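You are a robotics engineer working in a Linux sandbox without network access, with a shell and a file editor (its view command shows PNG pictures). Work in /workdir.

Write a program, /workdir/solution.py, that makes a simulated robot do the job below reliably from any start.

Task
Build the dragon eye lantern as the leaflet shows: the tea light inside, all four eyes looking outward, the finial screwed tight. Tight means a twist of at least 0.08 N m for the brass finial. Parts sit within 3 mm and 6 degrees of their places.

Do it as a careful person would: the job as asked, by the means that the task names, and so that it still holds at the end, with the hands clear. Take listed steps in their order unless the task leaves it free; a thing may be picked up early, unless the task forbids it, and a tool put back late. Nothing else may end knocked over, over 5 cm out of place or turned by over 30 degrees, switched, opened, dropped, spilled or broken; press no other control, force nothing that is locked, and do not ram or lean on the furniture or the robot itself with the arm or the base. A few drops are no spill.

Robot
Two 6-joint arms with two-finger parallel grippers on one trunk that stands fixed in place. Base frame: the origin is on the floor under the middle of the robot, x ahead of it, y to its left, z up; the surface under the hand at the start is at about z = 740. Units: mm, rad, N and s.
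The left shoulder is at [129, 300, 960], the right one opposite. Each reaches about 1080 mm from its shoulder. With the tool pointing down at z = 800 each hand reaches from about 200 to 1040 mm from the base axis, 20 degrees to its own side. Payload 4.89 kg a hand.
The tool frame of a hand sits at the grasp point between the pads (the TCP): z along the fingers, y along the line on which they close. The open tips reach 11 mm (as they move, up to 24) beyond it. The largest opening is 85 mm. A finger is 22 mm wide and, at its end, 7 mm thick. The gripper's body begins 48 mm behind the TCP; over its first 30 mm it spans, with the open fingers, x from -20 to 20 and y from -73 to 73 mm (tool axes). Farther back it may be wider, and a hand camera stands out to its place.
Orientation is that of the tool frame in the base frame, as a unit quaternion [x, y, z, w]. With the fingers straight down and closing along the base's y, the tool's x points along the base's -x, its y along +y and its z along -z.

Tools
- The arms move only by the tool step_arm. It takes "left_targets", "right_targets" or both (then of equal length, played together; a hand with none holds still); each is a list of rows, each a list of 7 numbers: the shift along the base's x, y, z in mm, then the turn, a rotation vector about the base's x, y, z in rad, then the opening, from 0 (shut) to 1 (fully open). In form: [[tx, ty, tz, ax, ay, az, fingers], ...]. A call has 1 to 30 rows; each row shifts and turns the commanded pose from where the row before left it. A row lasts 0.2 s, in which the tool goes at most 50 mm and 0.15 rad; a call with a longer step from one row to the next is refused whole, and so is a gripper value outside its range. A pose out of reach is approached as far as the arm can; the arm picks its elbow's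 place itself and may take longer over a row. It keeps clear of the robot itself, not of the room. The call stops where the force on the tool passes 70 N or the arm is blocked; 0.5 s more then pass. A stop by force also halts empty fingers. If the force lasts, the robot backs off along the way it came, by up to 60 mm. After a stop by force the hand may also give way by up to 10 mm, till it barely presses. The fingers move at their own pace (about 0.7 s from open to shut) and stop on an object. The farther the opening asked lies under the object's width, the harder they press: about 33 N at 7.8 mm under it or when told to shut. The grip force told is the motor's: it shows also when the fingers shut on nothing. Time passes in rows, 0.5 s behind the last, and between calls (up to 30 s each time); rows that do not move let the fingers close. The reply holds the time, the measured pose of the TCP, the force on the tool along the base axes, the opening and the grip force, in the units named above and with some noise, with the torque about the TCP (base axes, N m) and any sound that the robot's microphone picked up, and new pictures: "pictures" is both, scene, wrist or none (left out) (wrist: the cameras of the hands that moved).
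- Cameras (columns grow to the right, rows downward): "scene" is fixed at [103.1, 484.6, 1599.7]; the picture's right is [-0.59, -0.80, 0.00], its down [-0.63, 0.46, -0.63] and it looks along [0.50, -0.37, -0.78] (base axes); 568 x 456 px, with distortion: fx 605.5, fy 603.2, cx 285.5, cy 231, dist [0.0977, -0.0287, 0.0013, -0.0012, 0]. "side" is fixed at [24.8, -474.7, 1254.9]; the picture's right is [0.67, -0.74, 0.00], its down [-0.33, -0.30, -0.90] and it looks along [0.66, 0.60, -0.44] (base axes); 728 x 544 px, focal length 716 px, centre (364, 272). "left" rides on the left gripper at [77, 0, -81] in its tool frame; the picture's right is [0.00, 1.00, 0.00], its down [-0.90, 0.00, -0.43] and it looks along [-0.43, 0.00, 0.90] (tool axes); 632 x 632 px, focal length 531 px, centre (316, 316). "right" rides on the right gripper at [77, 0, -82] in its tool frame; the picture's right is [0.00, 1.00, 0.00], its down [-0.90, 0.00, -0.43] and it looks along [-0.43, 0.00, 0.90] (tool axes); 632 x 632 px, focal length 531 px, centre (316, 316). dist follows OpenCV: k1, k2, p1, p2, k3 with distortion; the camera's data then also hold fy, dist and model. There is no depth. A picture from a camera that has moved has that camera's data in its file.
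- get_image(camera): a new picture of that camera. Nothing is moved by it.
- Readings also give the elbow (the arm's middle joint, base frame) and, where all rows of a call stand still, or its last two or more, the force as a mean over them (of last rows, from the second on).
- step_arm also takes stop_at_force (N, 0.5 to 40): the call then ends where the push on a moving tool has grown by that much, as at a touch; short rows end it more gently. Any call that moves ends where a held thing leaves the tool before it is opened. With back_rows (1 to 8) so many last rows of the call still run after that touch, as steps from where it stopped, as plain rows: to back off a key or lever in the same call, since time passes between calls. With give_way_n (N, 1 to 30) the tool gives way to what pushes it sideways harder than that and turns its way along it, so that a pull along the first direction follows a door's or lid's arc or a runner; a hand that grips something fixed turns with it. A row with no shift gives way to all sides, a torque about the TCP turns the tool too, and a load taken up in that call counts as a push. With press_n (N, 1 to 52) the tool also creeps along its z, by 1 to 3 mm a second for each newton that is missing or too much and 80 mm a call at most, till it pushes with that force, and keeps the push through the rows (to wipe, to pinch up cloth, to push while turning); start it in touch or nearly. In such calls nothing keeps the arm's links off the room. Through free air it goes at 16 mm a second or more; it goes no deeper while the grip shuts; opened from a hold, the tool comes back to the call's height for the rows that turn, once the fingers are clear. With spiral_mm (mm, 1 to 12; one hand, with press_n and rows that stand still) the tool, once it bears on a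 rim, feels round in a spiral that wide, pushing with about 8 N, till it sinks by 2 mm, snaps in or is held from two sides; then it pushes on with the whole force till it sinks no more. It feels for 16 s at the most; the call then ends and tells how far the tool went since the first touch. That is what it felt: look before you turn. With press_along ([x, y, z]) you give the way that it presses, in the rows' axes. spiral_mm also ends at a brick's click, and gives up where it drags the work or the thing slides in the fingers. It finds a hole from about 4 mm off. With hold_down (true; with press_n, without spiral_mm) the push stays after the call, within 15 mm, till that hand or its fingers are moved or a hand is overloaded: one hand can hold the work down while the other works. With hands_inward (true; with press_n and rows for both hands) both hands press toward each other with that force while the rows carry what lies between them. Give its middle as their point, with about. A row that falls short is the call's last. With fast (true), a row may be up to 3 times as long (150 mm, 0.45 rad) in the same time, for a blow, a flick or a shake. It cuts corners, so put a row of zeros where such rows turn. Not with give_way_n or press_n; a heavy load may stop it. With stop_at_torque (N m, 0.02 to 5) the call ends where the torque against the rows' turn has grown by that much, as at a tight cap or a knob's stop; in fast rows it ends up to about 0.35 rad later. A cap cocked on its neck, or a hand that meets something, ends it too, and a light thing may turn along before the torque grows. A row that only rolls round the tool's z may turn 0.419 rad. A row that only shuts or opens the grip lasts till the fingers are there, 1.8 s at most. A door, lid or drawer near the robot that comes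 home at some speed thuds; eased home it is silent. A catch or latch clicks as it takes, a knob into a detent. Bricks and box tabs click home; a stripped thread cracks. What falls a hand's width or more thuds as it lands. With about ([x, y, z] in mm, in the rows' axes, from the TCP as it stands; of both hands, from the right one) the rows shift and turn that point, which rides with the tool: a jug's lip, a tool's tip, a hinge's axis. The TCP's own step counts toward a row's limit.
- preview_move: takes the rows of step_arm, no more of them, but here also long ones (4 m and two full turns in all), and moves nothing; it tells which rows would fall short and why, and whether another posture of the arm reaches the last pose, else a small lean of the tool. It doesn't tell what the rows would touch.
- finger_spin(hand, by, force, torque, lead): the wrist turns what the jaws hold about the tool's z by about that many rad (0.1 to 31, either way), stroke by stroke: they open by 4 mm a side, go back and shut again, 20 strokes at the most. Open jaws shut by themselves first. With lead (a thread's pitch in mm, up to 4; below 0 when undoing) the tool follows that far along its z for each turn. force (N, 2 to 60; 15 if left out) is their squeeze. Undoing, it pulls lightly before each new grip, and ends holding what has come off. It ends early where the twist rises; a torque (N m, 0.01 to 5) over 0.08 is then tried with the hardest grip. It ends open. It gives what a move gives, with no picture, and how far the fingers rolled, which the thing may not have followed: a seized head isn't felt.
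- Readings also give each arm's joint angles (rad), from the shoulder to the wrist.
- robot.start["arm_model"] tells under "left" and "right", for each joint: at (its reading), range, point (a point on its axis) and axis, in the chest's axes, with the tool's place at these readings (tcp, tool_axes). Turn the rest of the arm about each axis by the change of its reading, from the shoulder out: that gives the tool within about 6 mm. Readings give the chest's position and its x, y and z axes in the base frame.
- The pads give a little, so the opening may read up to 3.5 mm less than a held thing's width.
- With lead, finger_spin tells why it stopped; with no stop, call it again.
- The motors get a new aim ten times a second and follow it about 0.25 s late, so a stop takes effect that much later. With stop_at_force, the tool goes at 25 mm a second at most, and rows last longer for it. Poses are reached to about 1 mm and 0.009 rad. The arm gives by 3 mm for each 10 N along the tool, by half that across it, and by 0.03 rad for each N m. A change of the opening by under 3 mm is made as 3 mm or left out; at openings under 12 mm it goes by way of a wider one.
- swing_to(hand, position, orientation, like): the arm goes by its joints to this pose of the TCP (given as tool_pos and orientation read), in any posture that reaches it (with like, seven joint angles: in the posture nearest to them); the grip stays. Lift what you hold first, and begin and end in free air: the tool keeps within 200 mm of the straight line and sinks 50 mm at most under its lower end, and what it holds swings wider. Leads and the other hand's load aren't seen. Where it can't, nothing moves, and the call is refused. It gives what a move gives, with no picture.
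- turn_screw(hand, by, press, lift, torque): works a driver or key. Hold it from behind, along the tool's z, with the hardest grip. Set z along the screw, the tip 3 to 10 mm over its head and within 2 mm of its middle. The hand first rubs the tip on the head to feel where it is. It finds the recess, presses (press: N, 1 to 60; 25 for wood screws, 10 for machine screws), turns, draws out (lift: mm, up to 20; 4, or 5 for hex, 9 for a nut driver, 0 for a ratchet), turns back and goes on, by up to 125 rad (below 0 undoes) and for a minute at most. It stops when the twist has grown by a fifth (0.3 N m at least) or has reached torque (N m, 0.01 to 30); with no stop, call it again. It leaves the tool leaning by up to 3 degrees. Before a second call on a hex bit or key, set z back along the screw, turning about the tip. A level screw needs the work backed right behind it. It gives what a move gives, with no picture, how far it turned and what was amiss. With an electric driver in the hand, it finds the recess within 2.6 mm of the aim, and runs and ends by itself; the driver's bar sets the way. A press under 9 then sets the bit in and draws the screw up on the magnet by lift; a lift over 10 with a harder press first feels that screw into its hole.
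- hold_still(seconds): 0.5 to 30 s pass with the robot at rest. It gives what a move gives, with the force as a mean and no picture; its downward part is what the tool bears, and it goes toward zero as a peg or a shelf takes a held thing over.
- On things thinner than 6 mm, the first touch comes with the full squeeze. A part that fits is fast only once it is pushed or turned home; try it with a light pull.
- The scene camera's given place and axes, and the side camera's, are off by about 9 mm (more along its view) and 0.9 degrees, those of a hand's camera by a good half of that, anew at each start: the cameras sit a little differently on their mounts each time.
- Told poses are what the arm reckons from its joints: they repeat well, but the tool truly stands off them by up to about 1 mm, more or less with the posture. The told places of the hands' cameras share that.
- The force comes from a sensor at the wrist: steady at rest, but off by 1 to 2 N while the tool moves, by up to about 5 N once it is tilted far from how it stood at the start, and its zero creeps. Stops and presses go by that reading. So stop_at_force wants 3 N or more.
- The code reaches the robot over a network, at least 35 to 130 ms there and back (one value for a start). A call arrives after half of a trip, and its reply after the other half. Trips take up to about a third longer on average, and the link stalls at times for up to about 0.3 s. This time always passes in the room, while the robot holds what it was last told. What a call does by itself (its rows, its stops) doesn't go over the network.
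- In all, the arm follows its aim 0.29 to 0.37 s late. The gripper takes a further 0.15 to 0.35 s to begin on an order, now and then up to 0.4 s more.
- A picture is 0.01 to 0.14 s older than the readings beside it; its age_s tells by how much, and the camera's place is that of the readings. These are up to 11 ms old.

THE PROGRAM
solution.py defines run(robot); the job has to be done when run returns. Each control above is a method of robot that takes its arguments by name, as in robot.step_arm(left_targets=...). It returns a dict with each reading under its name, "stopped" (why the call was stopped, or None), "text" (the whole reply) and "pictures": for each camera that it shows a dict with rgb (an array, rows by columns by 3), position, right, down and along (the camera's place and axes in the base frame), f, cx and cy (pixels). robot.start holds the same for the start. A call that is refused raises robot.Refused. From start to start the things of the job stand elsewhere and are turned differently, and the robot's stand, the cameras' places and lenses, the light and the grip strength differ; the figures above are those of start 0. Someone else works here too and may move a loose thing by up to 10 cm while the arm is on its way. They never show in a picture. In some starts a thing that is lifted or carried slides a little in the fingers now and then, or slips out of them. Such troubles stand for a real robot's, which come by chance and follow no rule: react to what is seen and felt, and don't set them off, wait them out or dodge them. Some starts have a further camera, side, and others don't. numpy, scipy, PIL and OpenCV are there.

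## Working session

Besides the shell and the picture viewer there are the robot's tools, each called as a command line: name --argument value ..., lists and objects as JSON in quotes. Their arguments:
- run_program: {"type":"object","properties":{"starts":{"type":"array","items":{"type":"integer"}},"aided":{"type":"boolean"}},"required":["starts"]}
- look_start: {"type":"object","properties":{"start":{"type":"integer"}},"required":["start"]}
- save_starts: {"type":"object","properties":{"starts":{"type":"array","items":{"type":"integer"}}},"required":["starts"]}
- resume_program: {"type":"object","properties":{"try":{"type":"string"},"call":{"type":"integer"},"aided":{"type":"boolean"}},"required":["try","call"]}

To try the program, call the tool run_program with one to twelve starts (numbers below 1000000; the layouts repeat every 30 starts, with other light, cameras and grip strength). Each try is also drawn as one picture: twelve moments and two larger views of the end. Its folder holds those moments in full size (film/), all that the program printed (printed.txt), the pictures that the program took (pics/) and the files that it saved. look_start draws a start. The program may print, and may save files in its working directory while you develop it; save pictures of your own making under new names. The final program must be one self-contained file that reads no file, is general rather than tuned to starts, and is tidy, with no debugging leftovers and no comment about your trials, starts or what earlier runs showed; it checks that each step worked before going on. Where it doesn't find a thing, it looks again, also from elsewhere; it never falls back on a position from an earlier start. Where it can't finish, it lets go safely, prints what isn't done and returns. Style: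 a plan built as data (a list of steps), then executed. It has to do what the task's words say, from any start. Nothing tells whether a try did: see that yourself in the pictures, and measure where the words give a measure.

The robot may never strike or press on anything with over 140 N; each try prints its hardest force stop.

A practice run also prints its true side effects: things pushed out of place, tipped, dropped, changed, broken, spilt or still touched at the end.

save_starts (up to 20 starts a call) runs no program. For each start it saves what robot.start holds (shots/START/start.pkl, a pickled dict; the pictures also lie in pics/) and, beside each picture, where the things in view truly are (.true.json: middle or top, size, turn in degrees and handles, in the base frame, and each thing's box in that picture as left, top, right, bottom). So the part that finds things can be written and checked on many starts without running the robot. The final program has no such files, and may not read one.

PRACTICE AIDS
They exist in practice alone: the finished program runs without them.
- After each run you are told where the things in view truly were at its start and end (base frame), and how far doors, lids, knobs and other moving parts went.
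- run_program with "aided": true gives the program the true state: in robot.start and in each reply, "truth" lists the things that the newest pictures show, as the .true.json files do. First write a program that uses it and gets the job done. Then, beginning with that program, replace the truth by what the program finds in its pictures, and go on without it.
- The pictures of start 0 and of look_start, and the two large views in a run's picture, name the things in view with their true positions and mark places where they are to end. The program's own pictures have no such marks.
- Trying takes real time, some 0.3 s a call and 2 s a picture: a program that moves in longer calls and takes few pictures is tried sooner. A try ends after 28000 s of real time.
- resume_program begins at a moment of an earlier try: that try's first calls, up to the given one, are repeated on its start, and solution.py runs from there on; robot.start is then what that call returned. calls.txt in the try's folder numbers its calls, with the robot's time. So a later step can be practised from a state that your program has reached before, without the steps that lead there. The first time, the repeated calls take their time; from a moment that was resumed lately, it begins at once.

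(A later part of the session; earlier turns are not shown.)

```bash
cd /workdir; md5sum solution.py solution_046.py; wc -l o0.txt o1.txt; cat o0.txt o1.txt | cut -c1-200; ps aux | grep t_bear | head
```

```text
9e86e178f368311b599cbe6f7e0c2c88  solution.py
9e86e178f368311b599cbe6f7e0c2c88  solution_046.py
  12 o0.txt
  12 o1.txt
  24 total
024_start0 3.1/0.5 0.8/0.5 0.6/0.6 2.0/0.6 0.7/0.5 0.6/0.0 1.1/0.0 wall 0 43s
024_start10 4.0/0.1 0.5/0.0 1.0/0.0 1.2/0.0 0.9/0.1 0.9/0.0 1.1/0.0 wall 0 57s
024_start6 2.4/0.4 0.3/0.5 2.1/0.5 2.4/0.4 1.4/0.5 1.3/0.0 0.3/0.0 wall 0 44s
027_start8 LOST 0.8/0.2 1.5/0.6 1.3/0.1 1.3/0.2 1.1/0.0 1.3/0.0 wall 0 44s
027_start11 1.5/0.8 0.7/0.2 1.0/0.0 0.7/0.3 1.1/0.3 1.0/0.0 0.7/0.0 wall 0 51s
027_start13 2.0/0.1 0.7/0.2 0.6/0.2 0.5/0.1 0.7/0.3 0.9/0.0 0.4/0.0 wall 0 52s
027_start15 4.8/0.4 0.6/0.0 1.1/0.0 1.0/0.0 1.3/0.0 1.0/0.0 0.9/0.0 wall 0 35s
027_start17 2.8/0.6 0.3/0.1 0.9/0.1 1.1/0.2 1.2/0.1 0.9/0.0 0.6/0.0 wall 0 38s
030_start19 LOST 1.2/0.2 1.3/0.1 1.3/0.1 1.6/0.1 2.2/0.0 1.2/0.0 wall 0 48s
030_start21 2.2/0.0 1.3/0.1 1.3/0.0 1.2/0.1 1.3/0.1 1.3/0.0 1.2/0.0 wall 0 66s
030_start23 1.5/0.1 0.7/0.1 0.5/0.0 0.6/0.0 0.7/0.1 1.1/0.0 0.6/0.0 wall 0 32s
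030_start25 1.1/0.4 0.5/0.1 1.0/0.0 1.0/0.1 0.8/0.0 0.9/0.0 0.9/0.0 wall -2 36s
027_start1 3.7/0.0 0.4/0.2 0.5/0.1 0.8/0.1 0.6/0.2 0.8/0.0 1.0/0.0 wall 0 46s
027_start5 2.3/0.4 0.6/0.5 2.1/0.5 1.5/0.7 0.6/0.5 0.5/0.0 2.1/0.0 wall 0 48s
024_start7 3.3/0.7 0.7/0.8 2.9/0.0 1.6/1.0 3.3/0.6 0.5/0.0 0.6/0.0 wall 0 48s
027_start9 2.3/0.0 0.5/0.1 1.0/0.0 1.3/0.0 0.8/0.2 1.9/0.0 0.8/0.0 wall 0 41s
030_start12 4.6/0.6 1.2/0.2 0.6/0.1 1.3/0.1 0.9/0.1 1.4/0.0 0.9/0.0 wall 0 46s
027_start14 3.2/0.1 0.8/0.0 1.1/0.1 1.0/0.1 1.2/0.0 1.1/0.0 1.1/0.0 wall 0 66s
027_start16 1.5/0.1 1.3/0.1 0.8/0.3 0.6/0.1 0.6/0.0 1.3/0.0 1.0/0.0 wall 0 37s
027_start18 1.7/0.2 0.5/0.3 1.1/0.3 1.8/0.3 1.3/0.3 0.9/0.0 1.1/0.0 wall 0 48s
030_start20 2.0/0.1 1.3/0.0 0.7/0.0 1.5/0.0 0.8/0.0 0.3/0.0 0.6/0.0 wall 0 69s
030_start22 4.7/0.5 0.7/0.5 1.4/0.5 2.2/0.0 1.9/0.5 1.3/0.0 3.1/0.0 wall 0 34s
030_start24 3.8/0.4 0.3/0.5 1.4/0.5 1.6/0.6 1.1/0.5 1.2/0.0 0.8/0.0 wall 0 35s
030_start26 2.5/0.5 0.6/0.6 1.8/0.3 3.0/0.7 1.8/0.7 2.2/0.0 0.3/0.0 wall 0 34s
agent    16532  0.0  0.0   4320  2648 ?        S    01:32   0:00 grep t_bear
```

```bash
cd /workdir; wc -l src/*.py; cat t_bear.py; cat src/e_bench.py
```

```text
  226 src/a_geometry.py
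  229 src/b_parts.py
  319 src/c_vision.py
  162 src/d_hand.py
  219 src/e_bench.py
  518 src/f_job.py
 1673 total
exec(open('off.py').read())
import os
runs={r.split('start')[1]:r for r in sorted(glob.glob('runs/0[2-6]*')) if os.path.exists(r+'/v_011_.pkl') and os.path.exists(r+'/v_000_.pkl') and 'mount [' in open(r+'/log.txt').read()}
for r in list(runs.values())[int(sys.argv[1])::2]:
    v=load(r,0);vs=[v]+[load(r,n,v.hand) for n in range(1,6)];t0=time.time();v.hand.mount_error=np.eye(4)
    b=Builder.__new__(Builder);b.bench=Bench();b.leaflet,b.base=b.bench.add(LEAFLET),b.bench.add(BASE)
    for k in PANE_HOLDER,POST_HOLDER,ROOF,LIGHT,FINIAL: b.bench.add(k)
    b.survey=lambda:vs;b.get_bearings();w=load(r,11);old=things_of(w);out=[]
    for k in LEAFLET,BASE,PANE_HOLDER,POST_HOLDER,ROOF,LIGHT,FINIAL:
        n=[t for t in b.bench.things if t.kind is k and not t.lost];o=[t for t in old if t.kind is k and not t.lost]
        out.append('LOST' if not n else 'new' if not o else f'{np.linalg.norm(n[0].middle-o[0].middle):.1f}/{min(np.degrees(np.linalg.norm(turn_of(inverse(n[0].pose@l)@o[0].pose))) for l in k.likes)*(len(k.likes)<9):.1f}')
    print(r[5:],*out,'wall',b.bench.wall-w.d['state'].get('wall',b.bench.wall),f'{time.time()-t0:.0f}s',flush=True)


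# ---------------------------------------------------------------- what is known about the table

CELLS = grid(range(350, 950, 10), range(-400, 640, 10), (TABLE,))
PLACES = grid(range(380, 1100, 98), range(-380, 640, 98), (0,))
AROUND = grid((-98, 0, 98), (-98, 0, 98), (0,))
RISES = {PANE: (0, 6, 12, 20, 30), ROOF: (0, 4, 8), FINIAL: (0, 2.5, 5, 7.5)}


class Bench:
    """The things on the table, the wall at its left, and which cells are bare (-1) or under something unknown (1).

    misses holds the poses of the hand in which it has just failed to take a part or to set it down.
    """

    def __init__(self):
        self.things, self.misses = [], []
        self.clutter = np.zeros(len(CELLS), int)
        self.wall = 720.0

    def add(self, kind):
        """A thing that is still to be found, with the parts that it carries."""
        thing = Thing(kind, shift(600, 150, TABLE))
        self.things += [thing] + [Thing(kind.carries, thing.pose @ slot, thing, slot) for slot in kind.slots]
        thing.lost = True
        return thing

    def first(self, kind):
        return next(thing for thing in self.things if thing.kind is kind)

    def riders(self, host):
        return [thing for thing in self.things if thing.host is host]

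    def others(self, *apart):
        """The things whose places are known, apart from these."""
        return [thing for thing in self.things
                if thing not in apart and not thing.lost and not (thing.host and thing.host.lost)]

    def whole(self, thing):
        """The shape of a thing together with what sits in it."""
        return joined([(t.shape, inverse(thing.pose) @ t.pose) for t in [thing] + self.riders(thing)])

    def move(self, thing, pose):
        change = pose @ inverse(thing.pose)
        for moved in [thing] + self.riders(thing):
            moved.pose = change @ moved.pose

    def fit(self, thing, views):
        """Fits a thing to the views from where it is believed to be, and corrects that if it suits."""
        if thing.host:
            fit = self.fit_seated(thing, views, thing.host, thing.seat)
        elif lean_of(thing.pose) < 1e-6:
            fit = self.fit_standing(thing, views)
        else:
            fit = best_fit(views, thing.shape, [thing.pose], LOOSE, self.others(thing))
        if fit.good:
            self.move(thing, fit.pose)
        return fit

    def fit_standing(self, thing, views):
        """Fits a thing that stands on the table; where that is not convincing, it may have been shifted."""
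        start, riders = at_height(thing.pose, TABLE), self.riders(thing)
        fit = best_fit(views, thing.shape, [start], LEVEL, self.others(thing))
        if fit.good and fit.support > 0.7:
            return fit
        whole, others = self.whole(thing), self.others(thing, *riders)
        if riders:
            with_riders = best_fit(views, whole, [start], LEVEL, others)
            fit = fit.or_better(with_riders) if fit.good else with_riders
        if fit.seen:
            nearby = search(views, whole, [start @ spin(turn) for turn in (0, 0.2, -0.2)], AROUND, others)
            shifted = best_fit(views, whole, [pose for _, pose in nearby[:3]], LEVEL, others)
            if shifted.good and shifted.support > max(fit.support + 0.12, 0.6):
                return shifted
        return fit

    def fit_seated(self, part, views, host, seat):
        """Fits a part in a seat, where it may lean, be shifted or stand too high."""
        leans = (0, -PANE_LEAN, -2 * PANE_LEAN) if host.kind is PANE_HOLDER else (0,)
        rises = RISES.get(part.kind, (0,)) if host.kind is BASE else (0,)
        starts = [host.pose @ seat @ tilt(lean) @ shift(z=rise) for lean in leans for rise in rises]
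        if host.kind is PANE_HOLDER:
            offset = views[0].foot_offset(starts[0], [])
            slides = (0, 6, -6, 12, -12, 18, -18) if part.lost else (offset * (abs(offset) < 6),)
            starts = [start @ shift(x=slide) for slide in slides for start in starts]
        if part.kind is POST and part.lost:
            starts += [starts[0] @ turn @ shift(y=1.2, z=1) @ tilt(0.17) @ inverse(turn) for turn in ROUND[::3]]
        return best_fit(views, part.shape, starts, SEATED, self.others(part))

    def candidates(self, thing, views, places, tumbled=False):
        """Scores and poses at which the thing may be, by its colours."""
        rests = thing.kind.rests(thing.kind.tilts + thing.kind.leans if tumbled else UPRIGHT)
        if self.riders(thing):
            rests = [rest @ like for rest in rests for like in thing.kind.likes]
        return search(views, self.whole(thing), rests, places, self.others(thing), tumbled)

    def vacant(self, host, seats):
        taken = [thing.seat for thing in self.riders(host)]
        return [seat for seat in seats if not any(seat is other for other in taken)]

    def spot_seated(self, part, views, berths, bar):
        """Searches the views for a lost part in the berths, each a host and a seat; if astray, it counts as loose."""
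        fits = [(self.fit_seated(part, views, host, seat), host, seat) for host, seat in berths]
        for fit, host, seat in sorted(fits, key=lambda found: -found[0].merit)[:1]:
            if fit.good and fit.merit > bar:
                part.pose, part.host, part.seat, part.lost = fit.pose, host, seat, False
                if part.astray:
                    part.host = part.seat = None
        return not part.lost

    def hovers(self, thing, pose, room):
        """Whether a thing at this pose keeps this much room from the table and from all other things."""
        return (lowest(thing.shape, pose) > TABLE + room
                and all(gap(thing.shape, pose, other.shape, other.pose, room) >= room for other in self.others(thing)))

    def landed(self, thing, pose):
        while self.hovers(thing, pose, 1):
            pose = shift(z=-2) @ pose
        return pose

    def guesses(self, thing, views, places, tumbled):
        """Sets of poses at which a lost thing may be: upright, below its last pose, on its side, or on something."""
        def likely(height, lying):
            return [pose for score, pose in self.candidates(thing, views, places + height * Z, lying) if score > 0.3]

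        yield likely(0, False)[:4], LEVEL
        if tumbled:
            asides = grid((0, -8, 8), (0, -8, 8), (0,))
            yield [self.landed(thing, shift(*aside) @ thing.pose) for aside in asides], LOOSE
            poses, centre = likely(0, True), thing.shape.points.mean(0)
            yield poses, LOOSE
            rests = thing.kind.rests(thing.kind.tilts + thing.kind.leans)
            yield [shift(*apply(pose - rest, centre)[:2]) @ rest for pose in poses[:1] for rest in rests], LOOSE
            for height in SILL, (SILL + EAVES) / 2, EAVES:
                yield likely(height, True), LOOSE

    def spot(self, thing, views, places, bar=0.0, tumbled=False):
        """Searches the views for a lost thing near the places; the merit of its fit has to reach the bar."""
        best, wide = Fit(thing.pose), FAR if thing.kind is LEAFLET else WIDE
        for starts, slack in self.guesses(thing, views, places, tumbled):
            if starts:
                fit = best_fit(views, self.whole(thing), starts, np.multiply(slack, 2), self.others(thing), wide=wide)
                rests = lowest(thing.shape, fit.pose) > TABLE - 4 and not self.hovers(thing, fit.pose, 6)
                if fit.good and fit.merit > best.merit + 0.08 and rests:
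                    best = fit
            if best.edges > 0.8:
                break
        if best.good and best.merit > bar:
            self.move(thing, best.pose)
            thing.lost = False
            for each in [thing] + self.riders(thing):
                self.fit(each, views)
        return not thing.lost

    def note_clutter(self, views):
        for view in views:
            seen = np.flatnonzero(view.shows(CELLS, []))
            x, y = view.project(CELLS[seen]).astype(int).T
            bare = cv2.morphologyEx(view.colours[BARE].astype(np.uint8), cv2.MORPH_CLOSE, np.ones((9, 9), np.uint8))
            self.clutter[seen] = np.where(view.open_pixels(self.others())[y, x], np.where(bare[y, x], -1, 1),
                                          np.minimum(self.clutter[seen], 0))

    def note_wall(self, views):
        """The wall stands just beyond the table's left edge, which is the first long line that the views show there."""
        for y in range(560, 712, 2):
            line, contrasts = grid(range(420, 900, 10), (y,), (TABLE,)), []
            for view in views:
                points = line[view.shows(line, [])]
                pixels = view.project(points)
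                if len(points):
                    contrasts += list(view.find_edges(pixels, unit(view.project(points + Y) - pixels), 2)[1])
            if len(contrasts) <= 12 or np.percentile(contrasts, 40) > 14:
                break
        self.wall = y + 8

    def free_spots(self, part):
        """A few places on the bare table with the most room for a part, far from each other."""
        def apart(cells, point):
            return np.linalg.norm(cells[:, :2] - point[:2], axis=1)

        taken = [CELLS[self.clutter != -1]] + [apply(t.pose, t.shape.wire[::4]) for t in self.others(part)]
        taken += [CELLS[apart(CELLS, t.middle) < t.shape.radius + 60] for t in self.things if t.lost]
        x, y, _ = CELLS.T
        cells = CELLS[(x > 370 + part.shape.radius) & (apart(CELLS, (130, 300)) < 680)
                      & (y > -180) & (y < self.wall - 130)]
        room = KDTree(np.concatenate(taken)[:, :2]).query(cells[:, :2])[0] - apart(part.shape.points, (0, 0)).max()
        spots = []
        while len(spots) < 4 and room.max() > 10:
            spots.append(cells[np.argmax(np.minimum(room, 90) - apart(cells, (550, 250)) / 20)] * (1, 1, 0))
            room[apart(cells, spots[-1]) < 90] = 0
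        return spots

    def room(self, hand, tool, opening, part, held=None):
        """The least distance of the hand, its arm and a part held in it from everything else."""
        joints, shape = hand.wrist(tool[:3, 3], tool[:3, 2])[1], hand_shape(round(opening))
        leftmost = max(max(*joints[:, 1], hand.elbow(tool)[1]) + JOINT_RADIUS, *apply(tool, shape.points)[:, 1])
        room = min(25, joints[:, 2].min() - JOINT_RADIUS - TABLE, self.wall - leftmost)
        for thing in self.others(part):
            from_joints = thing.shape.distance(apply(inverse(thing.pose), joints), JOINT_RADIUS + 25) - JOINT_RADIUS
            room = min(gap(shape, tool, thing.shape, thing.pose, room), from_joints)
            if held is not None:
                room = gap(part.shape, tool @ held, thing.shape, thing.pose, room)
            if room < 0:
                break
        return room

    def strain(self, hand, tool, opening, part):
        """How awkward a pose of the hand is; infinite where it is out of reach or too tight."""
        way_down = shift(z=130) @ tool, shift(z=-3) @ tool
        if tool[2, 2] > -0.5 or abs(tool[2, 1]) > 0.75 or not all(map(hand.reaches, way_down)):
            return np.inf
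        room = self.room(hand, tool, opening, part)
        if room < 1 or not hand.clears_robot(*way_down):
            return np.inf
        unknown = np.concatenate([CELLS[self.clutter == 1] + height * Z for height in (8, 30, 55)])
        unknown = max(hand_shape(round(opening)).distance(apply(inverse(tool), unknown), 25), 0)
        failures = sum(np.linalg.norm((tool - miss)[:3, 2:] * (50, 1)) < 12 for miss in self.misses)
        return 12 / (room + 1) + 6 / (unknown + 1) + 0.3 * abs(hand.roll(tool)) + 5 * abs(tool[2, 1]) + 8 * failures
```

```bash
cd /workdir; cat src/f_job.py
```

```text
# ---------------------------------------------------------------- the job


@dataclass
class Step:
    """Fits parts of one kind. Each meets the lantern at mouth above its seat, where the guides, if any, take it in.

    It is in when it meets force within play of its seat. peek is how far the hand stands aside to see past the part.
    """
    part: Kind
    seats: list
    mouth: float
    force: float
    play: float
    guide: Kind = None
    peek: float = 0.0
    screwed: bool = False

    def way_in(self, lift):
        """Heights above the seat, each with its pace: slowly into the mouth, and onto the seat or down to lift."""
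        if self.screwed:
            return [(-3, 1.0)]
        inside = max(self.mouth - 5, lift)
        return [(inside, 1.2), (min(inside, lift + 4), 8), (lift or -5 - self.force / 2, 1.2)]


EAVES = FLOOR + POST_LENGTH
PLAN = [
    Step(LIGHT, [shift(z=FLOOR)], mouth=SILL - FLOOR, force=5, play=2),
    Step(POST, [turn @ shift(PITCH, PITCH, FLOOR) for turn in SQUARE], mouth=SILL - FLOOR, force=10, play=5),
    Step(PANE, [turn @ shift(0, -PITCH, SILL) for turn in SQUARE], mouth=EAVES - SILL, force=7, play=11, guide=POST),
    Step(ROOF, [shift(z=EAVES - SKIRT)], mouth=SKIRT, force=7, play=3, guide=POST, peek=34),
    Step(FINIAL, [shift(z=EAVES - SKIRT + NECK)], mouth=STUD - NECK, force=3, play=1.5, guide=ROOF, screwed=True),
]
RETURNS = [Step(POST, POST_SLOTS, mouth=SLOT_DEPTH, force=5, play=5),
           Step(PANE, PANE_SLOTS, mouth=SLOT_DEPTH, force=5, play=6)]
TIGHT = 0.08
SCREWED_HOME = 2.2
PATIENCE = 8

OVERHEAD = TABLE + EAVES + 16
PARKED = pointing_down((350, -480, 1100), 0)
STATIONS = [pointing_down((x, y, 1080), 0)
            for x, y in ((450, 400), (680, 400), (680, 130), (640, -110), (450, -130), (450, 130))]
VANTAGES = [(0, 0), (1.2, 0.44), (-1.2, 0.44), (1.2, 0), (-1.2, 0), (0, 0.44),
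            (-0.6, -0.2), (0.6, -0.2), (0, -0.4), (-1.0, -0.4)]
DITHERS = [(0, 0), (0, 0), (0.8, 0.8), (-0.8, -0.8), (0.8, -0.8), (-0.8, 0.8)]


def off_table(tool, *openings):
    """A grip's pose, drawn back so far that the hand clears the table at each of these openings."""
    sunk = TABLE + 0.8 - min(lowest(hand_shape(round(opening)), tool) for opening in openings)
    return tool @ shift(z=-max(sunk, 0) / max(-tool[2, 2], 0.3))


def cheapest(options):
    return min(options, key=lambda option: option[0], default=(np.inf,))


class Builder:
    def __init__(self, robot):
        self.hand, self.bench = Hand(robot, "left"), Bench()
        self.leaflet, self.base = self.bench.add(LEAFLET), self.bench.add(BASE)
        for kind in PANE_HOLDER, POST_HOLDER, ROOF, LIGHT, FINIAL:
            self.bench.add(kind)
        self.load = self.held = self.width = self.source = None
        self.oriented, self.twist = False, None

    # ------------------------------------------------------------ moving

    def holding(self):
        return max(self.width - 3.5, 2) < self.hand.opening < self.width + 3 and self.hand.pinch > 2

    def check(self, stopped):
        if self.load and not self.holding():
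            raise Trouble(f"the {self.load.kind.name} slipped out of the fingers")
        if stopped:
            raise Trouble(f"the arm stopped: {stopped}")

    def go(self, *targets, pace=40.0):
        self.check(self.hand.move(*targets, pace=pace))

    def lower(self, target):
        """Goes down among the things, and stops at a touch."""
        self.go(at_height(target, self.hand.aim[2, 3]), pace=10)
        self.check(self.hand.feel([(target, 4)], 6))

    def overhead(self, tool, extra=0.0):
        """The pose, raised till hand and load clear the tallest loose thing."""
        bottom = lowest(hand_shape(0), tool)
        if self.load:
            bottom = min(bottom, lowest(self.load.shape, tool @ self.held))
        return shift(z=max(OVERHEAD + extra - bottom, 0)) @ tool

    def room(self, tool):
        return self.bench.room(self.hand, tool, FULL_OPENING, self.load, self.held)

    def travel(self, target):
        """Goes up, across and down; where a straight crossing is not clear, higher or nearer to the robot."""
        enough = min(8, self.room(self.overhead(self.hand.aim)) - 2, max(self.room(self.overhead(target)) - 2, 0))
        for extra, back in itertools.product((0, 30, 60, 110), (0, 130)):
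            route = [self.overhead(pose, extra) for pose in (self.hand.aim, target)]
            if back:
                route[1:1] = [shift(x=-np.clip(pose[0, 3] - 480, 0, back)) @ pose for pose in route]
            crossing = (pose for a, b in zip(route, route[1:]) for pose in self.hand.path(a, b, 30)[1:-1])
            if all(self.room(pose) > enough for pose in crossing):
                return self.go(*route, target)
        raise Trouble("there is no free way for the arm")

    # ------------------------------------------------------------ looking

    def look(self):
        view = self.hand.look()
        if self.load:
            self.load.pose = view.tool @ self.held
        return view

    def look_from(self, poses, count):
        """Views from the first of the poses that the hand can take."""
        views = []
        for pose in map(self.overhead, poses):
            if len(views) < count and self.hand.reaches(pose) and self.room(pose) > 8 and self.hand.clears_robot(pose):
                self.travel(pose)
                views.append(self.look())
        if not views:
            raise Trouble("the camera cannot be brought into place")
        return views

    def look_round(self, point):
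        return self.look_from([self.hand.aimed_at(point, yaw, 350 + 60 * lean, lean) for yaw, lean in VANTAGES], 3)

    def survey(self):
        return self.look_from([shift(x=-back) @ station for back in (0, 60) for station in STATIONS], len(STATIONS))

    def get_bearings(self):
        """Learns how the camera sits on the hand, and looks for everything."""
        views = self.survey()
        if not fit_camera(views):
            raise Trouble("the fingers are not seen clearly")
        self.bench.note_wall(views)
        for thing in self.bench.things:
            if thing.lost:
                self.bench.spot(thing, views, PLACES)
        if self.leaflet.lost:
            self.bench.things.remove(self.leaflet)
        self.bench.note_clutter(views)
        self.oriented = True

    def find(self, thing):
        """Looks for a lost thing, first about its last place and then all over the table."""
        def is_near(point):
            with contextlib.suppress(Trouble):
                views = self.look_round(np.r_[point[:2], TABLE + 20])
                if (self.bench.spot_seated(thing, views, berths, bar - 0.15)
                        or self.bench.spot(thing, views, AROUND + point * (1, 1, 0), bar, tumbled)):
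                    self.bench.note_clutter(views)
            return not thing.lost

        thing.host = thing.seat = None
        berths = [(host, seat) for host, step in self.berths(thing.kind)
                  for seat in self.bench.vacant(host, step.seats)]
        tumbled, bar = bool(thing.kind.grips), 1.45 - 0.06 * thing.vain_searches
        if is_near(thing.middle):
            return
        tried = []
        for score, pose in self.bench.candidates(thing, self.survey(), PLACES, tumbled):
            point = apply(pose, thing.shape.middle)
            if score > 0.3 and point[0] > TABLE_FRONT and all(np.linalg.norm(point - other) > 60 for other in tried):
                if is_near(point):
                    return
                tried.append(point)
        thing.vain_searches += 1
        raise Trouble(f"the {thing.kind.name} is nowhere to be seen")

    def sight(self, view, *things):
        """Corrects the places of the things that a view shows; one that should show and does not is lost.

        Where a thing was moved, the way that was planned for the hand may no longer be free.
        """
        for thing in things:
            believed = thing.middle
            fit = self.bench.fit(thing, [view])
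            if fit.seen and not fit.good or thing.astray:
                thing.lost = True
                raise Trouble(f"the {thing.kind.name} is not where it should be")
            if not thing.host and np.linalg.norm(thing.middle - believed) > 6:
                raise Trouble(f"the {thing.kind.name} was moved")

    def sight_load(self, view):
        """Measures how the part sits in the fingers, where it may have slid or swung."""
        part, others = self.load, self.bench.others(self.load)
        pads = view.tool @ shift(z=tip_reach(self.width) - 8)
        slides = sorted(np.arange(-3, 22, 1.5), key=abs)
        rolls = (0, 0.07, -0.07) if part.kind is ROOF else (0,)
        slack = 0.8, 0.5, 4, 0.008, 0.012, max(*rolls, 0.006)

        def moved(slide, swing=0.0, roll=0.0):
            return shift(z=-slide) @ pads @ pitch(swing) @ spin(roll) @ inverse(pads) @ view.tool @ self.held

        def foot_swing(slide):
            offset = view.foot_offset(moved(slide), others) if part.kind is PANE else 0
            return offset * (inverse(pads) @ part.pose)[0, 0] / np.linalg.norm((part.pose - pads)[:3, 3])

        likely = sorted(((slide, foot_swing(slide)) for slide in slides), key=lambda guess: abs(guess[1]))
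        for guesses in likely, [(slide, swing) for swing in (0, 0.05, -0.05, 0.1, -0.1, 0.2, -0.2) for slide in slides]:
            starts = [moved(*guess, roll) for roll in rolls for guess in guesses]
            fit = best_fit([view], part.shape, starts, slack, others, pads, enough=0.85)
            if fit.good and fit.telling > 0.45:
                break
        if not fit.good:
            raise Trouble(f"the {part.kind.name} does not sit right in the fingers")
        part.pose, self.held = fit.pose, inverse(view.tool) @ fit.pose

    # ------------------------------------------------------------ choosing

    def best_pick(self, part, pose, grip):
        """The cost, the like and the opening with which a part at this pose is best taken in this grip."""
        options = []
        for like, margin in itertools.product(part.kind.likes, (8, 4)):
            ideal, opening = pose @ like @ grip.tool, min(grip.width + 2 * margin, FULL_OPENING)
            tool = off_table(ideal, grip.width, opening)
            drawn_back = np.linalg.norm((tool - ideal)[:3, 3])
            if drawn_back < 14:
                strain = self.bench.strain(self.hand, tool, opening, part)
                options.append((strain + 12 / margin + drawn_back / 5, like, opening))
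        return cheapest(options)

    def best_put(self, part, held, width, goals):
        """The cost, the goal's index, the like and the height above the goal at which a held part is best let go."""
        options = []
        for (index, goal), like in itertools.product(enumerate(goals), part.kind.likes):
            for lift in (0, 3, 30, 38) if part.kind is PANE else (0, 3):
                tool = shift(z=lift) @ goal @ like @ inverse(held)
                if lowest(hand_shape(round(width)), tool) > TABLE + 0.3:
                    strain = self.bench.strain(self.hand, tool, width + 8, part)
                    if np.isfinite(strain):
                        options.append((strain + min(lift, 5), index, like, lift))
                        break
        return cheapest(options)

    def best_grip(self, part, pose, goals, fitting):
        """The cost and the grip with which a part is best brought from a pose to one of the goals."""
        best = np.inf, None
        for grip in sorted(part.kind.grips, key=lambda grip: grip.cost):
            if (grip.fits or not fitting) and grip.cost + 3 < best[0]:
                cost = grip.cost + self.best_pick(part, pose, grip)[0]
                if cost < best[0]:
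                    cost += self.best_put(part, inverse(grip.tool), grip.width, goals)[0]
                    best = cheapest([best, (cost, grip)])
        return best

    def berths(self, kind):
        """The things that have seats for a kind of part, each with the step that puts it there."""
        holders = [(thing, step) for thing in self.bench.things for step in RETURNS
                   if thing.kind.carries is step.part is kind]
        return [(self.base, step) for step in PLAN if step.part is kind] + holders

    # ------------------------------------------------------------ handling

    def pick(self, part, grip):
        _, like, opening = self.best_pick(part, part.pose, grip)

        def tool():
            return off_table(part.pose @ like @ grip.tool, grip.width, opening)

        def above():
            top = apply(part.pose, part.shape.points)[:, 2].max()
            return shift(z=top + 10 - lowest(hand_shape(round(opening)), tool())) @ tool()

        watched = [part.host, part] if part.host else [part]
        self.hand.grip = opening
        self.travel(self.overhead(above()))
        self.sight(self.look(), *watched)
        if self.hand.aim[2, 3] > above()[2, 3] + 25:
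            self.lower(above())
            self.sight(self.look(), *watched)
        self.bench.misses.append(tool())
        self.lower(tool())
        self.go(tool())
        self.hand.set_grip(grip.width - part.kind.squeeze)
        astray = (inverse(self.hand.pose) @ tool())[:3, 3] * (1, 0, 1)
        self.load, self.width, self.held = part, grip.width, shift(*astray) @ inverse(tool()) @ part.pose @ like
        self.source = [] if part.host else [part.pose]
        part.host = part.seat = None
        self.check(None)
        self.bench.misses.clear()
        self.go(shift(z=20) @ self.hand.aim, pace=5)
        self.go(self.overhead(self.hand.aim))
        view = self.look()
        self.sight_load(view)
        if part.kind is PANE and view.eye_votes(part.pose @ spin(np.pi)) > view.eye_votes(part.pose):
            self.held = self.held @ spin(np.pi)

    def put(self, host, step):
        """Lowers the load into a vacant seat of the host, and tells which."""
        part, seats = self.load, self.bench.vacant(host, step.seats)
        cost, *choice = self.best_put(part, self.held, self.width, [host.pose @ seat for seat in seats])
        if np.isinf(cost):
            raise Trouble(f"the {part.kind.name} cannot be fitted as it is held")
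        index, like, lift = choice
        seat = seats[index]
        guides = [thing for thing in self.bench.riders(host)
                  if thing.kind is step.guide and np.linalg.norm((thing.seat - seat)[:2, 3]) < 65]
        lift = step.mouth - 3.5 if step.screwed else lift

        def tool(height, dither=(0, 0)):
            """The guides may lean, so that the way in lies beside the seat."""
            leans = [apply(g.pose - host.pose @ g.seat, g.shape.high * Z) * (1, 1, 0) for g in guides]
            aside = (np.mean(leans, 0) if leans else 0) + np.r_[dither, 0]
            offset = aside * np.clip(height / step.mouth, 0.5, 1) + height * Z
            return shift(*offset) @ host.pose @ seat @ like @ inverse(self.held)

        def is_in():
            return -5 < self.hand.pose[2, 3] - tool(lift)[2, 3] < step.play

        def take_aim():
            view = self.look()
            self.sight_load(view)
            self.sight(view, host)
            for guide in guides:
                self.bench.fit(guide, [view])

        for attempt, dither in enumerate(DITHERS):
            self.travel(self.overhead(tool(step.mouth + 18)) @ shift(x=-step.peek))
            take_aim()
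            self.lower(tool(step.mouth + 9))
            take_aim()
            entry = tool(step.mouth + 3, dither)
            self.check(self.hand.home_in(entry, (self.held @ inverse(like))[:3, 3]))
            legs = [(tool(height, dither) @ inverse(entry) @ self.hand.aim, pace) for height, pace in step.way_in(lift)]
            self.hand.feel(legs, step.force + attempt)
            self.check(None)
            if not is_in():
                self.sight_load(self.look())
            if is_in():
                return seat
            self.go(shift(z=step.mouth + 10 + tool(0)[2, 3] - self.hand.aim[2, 3]) @ self.hand.aim, pace=8)
        raise Trouble(f"the {part.kind.name} does not go in")

    def release(self):
        part, self.load, self.held = self.load, None, None
        self.hand.set_grip(self.width + 8)
        self.go(shift(z=30) @ self.hand.aim, pace=8)
        self.go(self.overhead(shift(z=10) @ self.hand.aim))
        return part

    def set_down(self, goals):
        """Sets the load on the table at one of these poses."""
        part = self.load
        cost, *choice = self.best_put(part, self.held, self.width, goals)
        if np.isinf(cost):
            raise Trouble(f"there is no place to set the {part.kind.name} down")
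        index, like, _ = choice
        tool = goals[index] @ like @ inverse(self.held)
        self.bench.misses.append(tool)
        self.travel(self.overhead(tool))
        self.lower(shift(z=15) @ tool)
        self.hand.feel([(shift(z=-6) @ tool, 1.5)], 4)
        self.check(None)
        self.bench.misses.clear()
        part.pose = tool @ self.held
        self.release()

    def stage(self, part, goals):
        """Moves a part to where it can be fitted from, else stands it up, else to where it can be; tells if it did."""
        def more_upright(than):
            return [pose for pose in poses if lean_of(pose) < lean_of(than) - 0.4]

        spots = self.bench.free_spots(part)
        poses = [shift(*spot) @ rest for rest in part.kind.rests(part.kind.tilts) for spot in spots]
        ready = (pose for pose in poses if np.isfinite(self.best_grip(part, pose, goals, True)[0]))
        roomy = (pose for pose in poses if np.isfinite(self.best_grip(part, pose, more_upright(pose), False)[0]))
        for pose in itertools.chain(ready, more_upright(part.pose), roomy):
            cost, grip = self.best_grip(part, part.pose, [pose], False)
            if np.isfinite(cost):
                self.pick(part, grip)
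                self.set_down([pose])
                return True
        return False

    def on_stud(self, rise):
        """The tool's pose for holding the finial this far above its seat, with the wrist free to turn clockwise."""
        tool = pointing_down(apply(self.bench.first(ROOF).pose, (0, 0, NECK + rise + FINIAL.grips[0].tool[2, 3])), 0)
        return tool @ spin(-1 - self.hand.roll(tool))

    def finial_rise(self):
        """Looks down between the open fingers to see how far the finial stands above its seat."""
        finial = self.bench.first(FINIAL)
        self.hand.grip = FINIAL.grips[0].width + 12
        self.go(at_height(self.hand.aim, self.on_stud(26)[2, 3]))
        self.sight(self.look(), self.base, self.bench.first(ROOF), finial)
        return finial.off_seat[2]

    def tighten(self):
        """Turns the finial on slowly, to well over the twist that is asked for; tells the greatest twist felt."""
        hand = self.hand
        self.go(self.on_stud(0), pace=3)
        hand.set_grip(0)
        hand.feel([(shift(z=-3) @ hand.aim, 1)], 15)
        zero, twists = hand.twist(0), [0.0]
        while len(twists) < 40 and twists[-1] < 2.1 * TIGHT:
            twists.append(hand.twist(0.022) - zero)
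        hand.twist(-0.05)
        hand.feel([(shift(z=3) @ hand.aim, 1)], 15)
        hand.set_grip(FINIAL.grips[0].width + 12)
        return max(twists)

    def screw_down(self):
        """Spins the finial down its stud till it bears on the roof, and tightens it."""
        self.travel(self.on_stud(26))
        bears = False
        for _ in range(8):
            rise = self.finial_rise()
            if bears and rise < SCREWED_HOME:
                break
            self.go(self.on_stud(max(rise, 0)), pace=3)
            bears = self.hand.spin_on(12, 0.07)
        else:
            raise Trouble("the finial does not screw down")
        twist = self.tighten()
        if self.finial_rise() > SCREWED_HOME or twist < 1.4 * TIGHT:
            raise Trouble("the finial does not get tight")
        self.twist = twist
        self.go(shift(z=100) @ self.hand.aim)

    def seat_load(self, host, step):
        seat = self.put(host, step)
        part = self.release()
        part.pose, part.host, part.seat = host.pose @ seat, host, seat
        if not step.screwed:
            self.hand.set_grip(FULL_OPENING)
            view = self.look()
            self.sight(view, host, part)
            for other in self.bench.riders(host):
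                if other.kind is step.guide:
                    self.bench.fit(other, [view])

    def advance(self, step):
        """Makes one move towards the end of a step."""
        seats = self.bench.vacant(self.base, step.seats)
        if self.load and self.load.kind is not step.part:
            return self.put_away()
        if not seats:
            return self.screw_down()
        if self.load:
            return self.seat_load(self.base, step)
        goals = [self.base.pose @ seat for seat in seats]
        loose = [thing for thing in self.bench.things if thing.kind is step.part and thing.host is not self.base]
        for part in sorted(loose, key=lambda thing: (thing.host is not None, thing.middle[0])):
            cost, grip = self.best_grip(part, part.pose, goals, True)
            if np.isfinite(cost):
                return self.pick(part, grip)
            if self.stage(part, goals):
                return None
        self.bench.note_clutter(self.survey())
        raise Trouble(f"the {step.part.name} cannot be taken where it lies")

    def put_away(self):
        """Puts the load into its holder, on a free spot of the table, or back where it was taken."""
        for host, step in self.berths(self.load.kind)[1:] if self.load else ():
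            with contextlib.suppress(Trouble):
                return self.seat_load(host, step)
        if self.load:
            self.check(None)
            rests = self.load.kind.rests(UPRIGHT)
            goals = [shift(*spot) @ rest for spot in self.bench.free_spots(self.load) for rest in rests]
            cost = self.best_put(self.load, self.held, self.width, goals)[0]
            self.set_down(goals if np.isfinite(cost) else self.source)

    def recover(self):
        """A part that slipped is lost, and the hand goes up. It keeps its load for a search, but not the bulky roof."""
        if self.load and not self.holding():
            self.load.pose, self.load.lost = self.hand.pose @ self.held, True
            self.load = self.held = None
            self.hand.set_grip(self.width + 8)
        self.hand.move(self.overhead(self.hand.aim), pace=10)
        if self.load is self.bench.first(ROOF) or not any(thing.lost for thing in self.bench.things):
            self.put_away()

    def give_up(self):
        """Lets go of the load in a proper place or, failing that, on whatever lies below."""
        for action in self.recover, self.put_away:
            with contextlib.suppress(Trouble):
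                action()
        if self.load:
            self.hand.feel([(at_height(self.hand.aim, TABLE), 4)], 4)
            with contextlib.suppress(Trouble):
                self.release()

    def open_steps(self):
        return [step for step in PLAN if self.bench.vacant(self.base, step.seats) or step.screwed and not self.twist]

    def build(self):
        setbacks = collections.Counter()
        while max(setbacks.values(), default=0) < PATIENCE:
            try:
                if setbacks:
                    self.recover()
                if not self.oriented:
                    self.get_bearings()
                for thing in self.bench.things:
                    if thing.lost:
                        self.find(thing)
                while self.open_steps():
                    self.advance(self.open_steps()[0])
                return print(f"The lantern is built; the finial took a twist of {self.twist:.2f} N m.")
            except Trouble as trouble:
                print(f"Trouble: {trouble}.")
                setbacks[len(self.bench.riders(self.base))] += 1
        self.give_up()
        print("Not done:", ", ".join(step.part.name for step in self.open_steps()))


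def run(robot):
    Hand(robot, "right").move(PARKED)
    Builder(robot).build()
```

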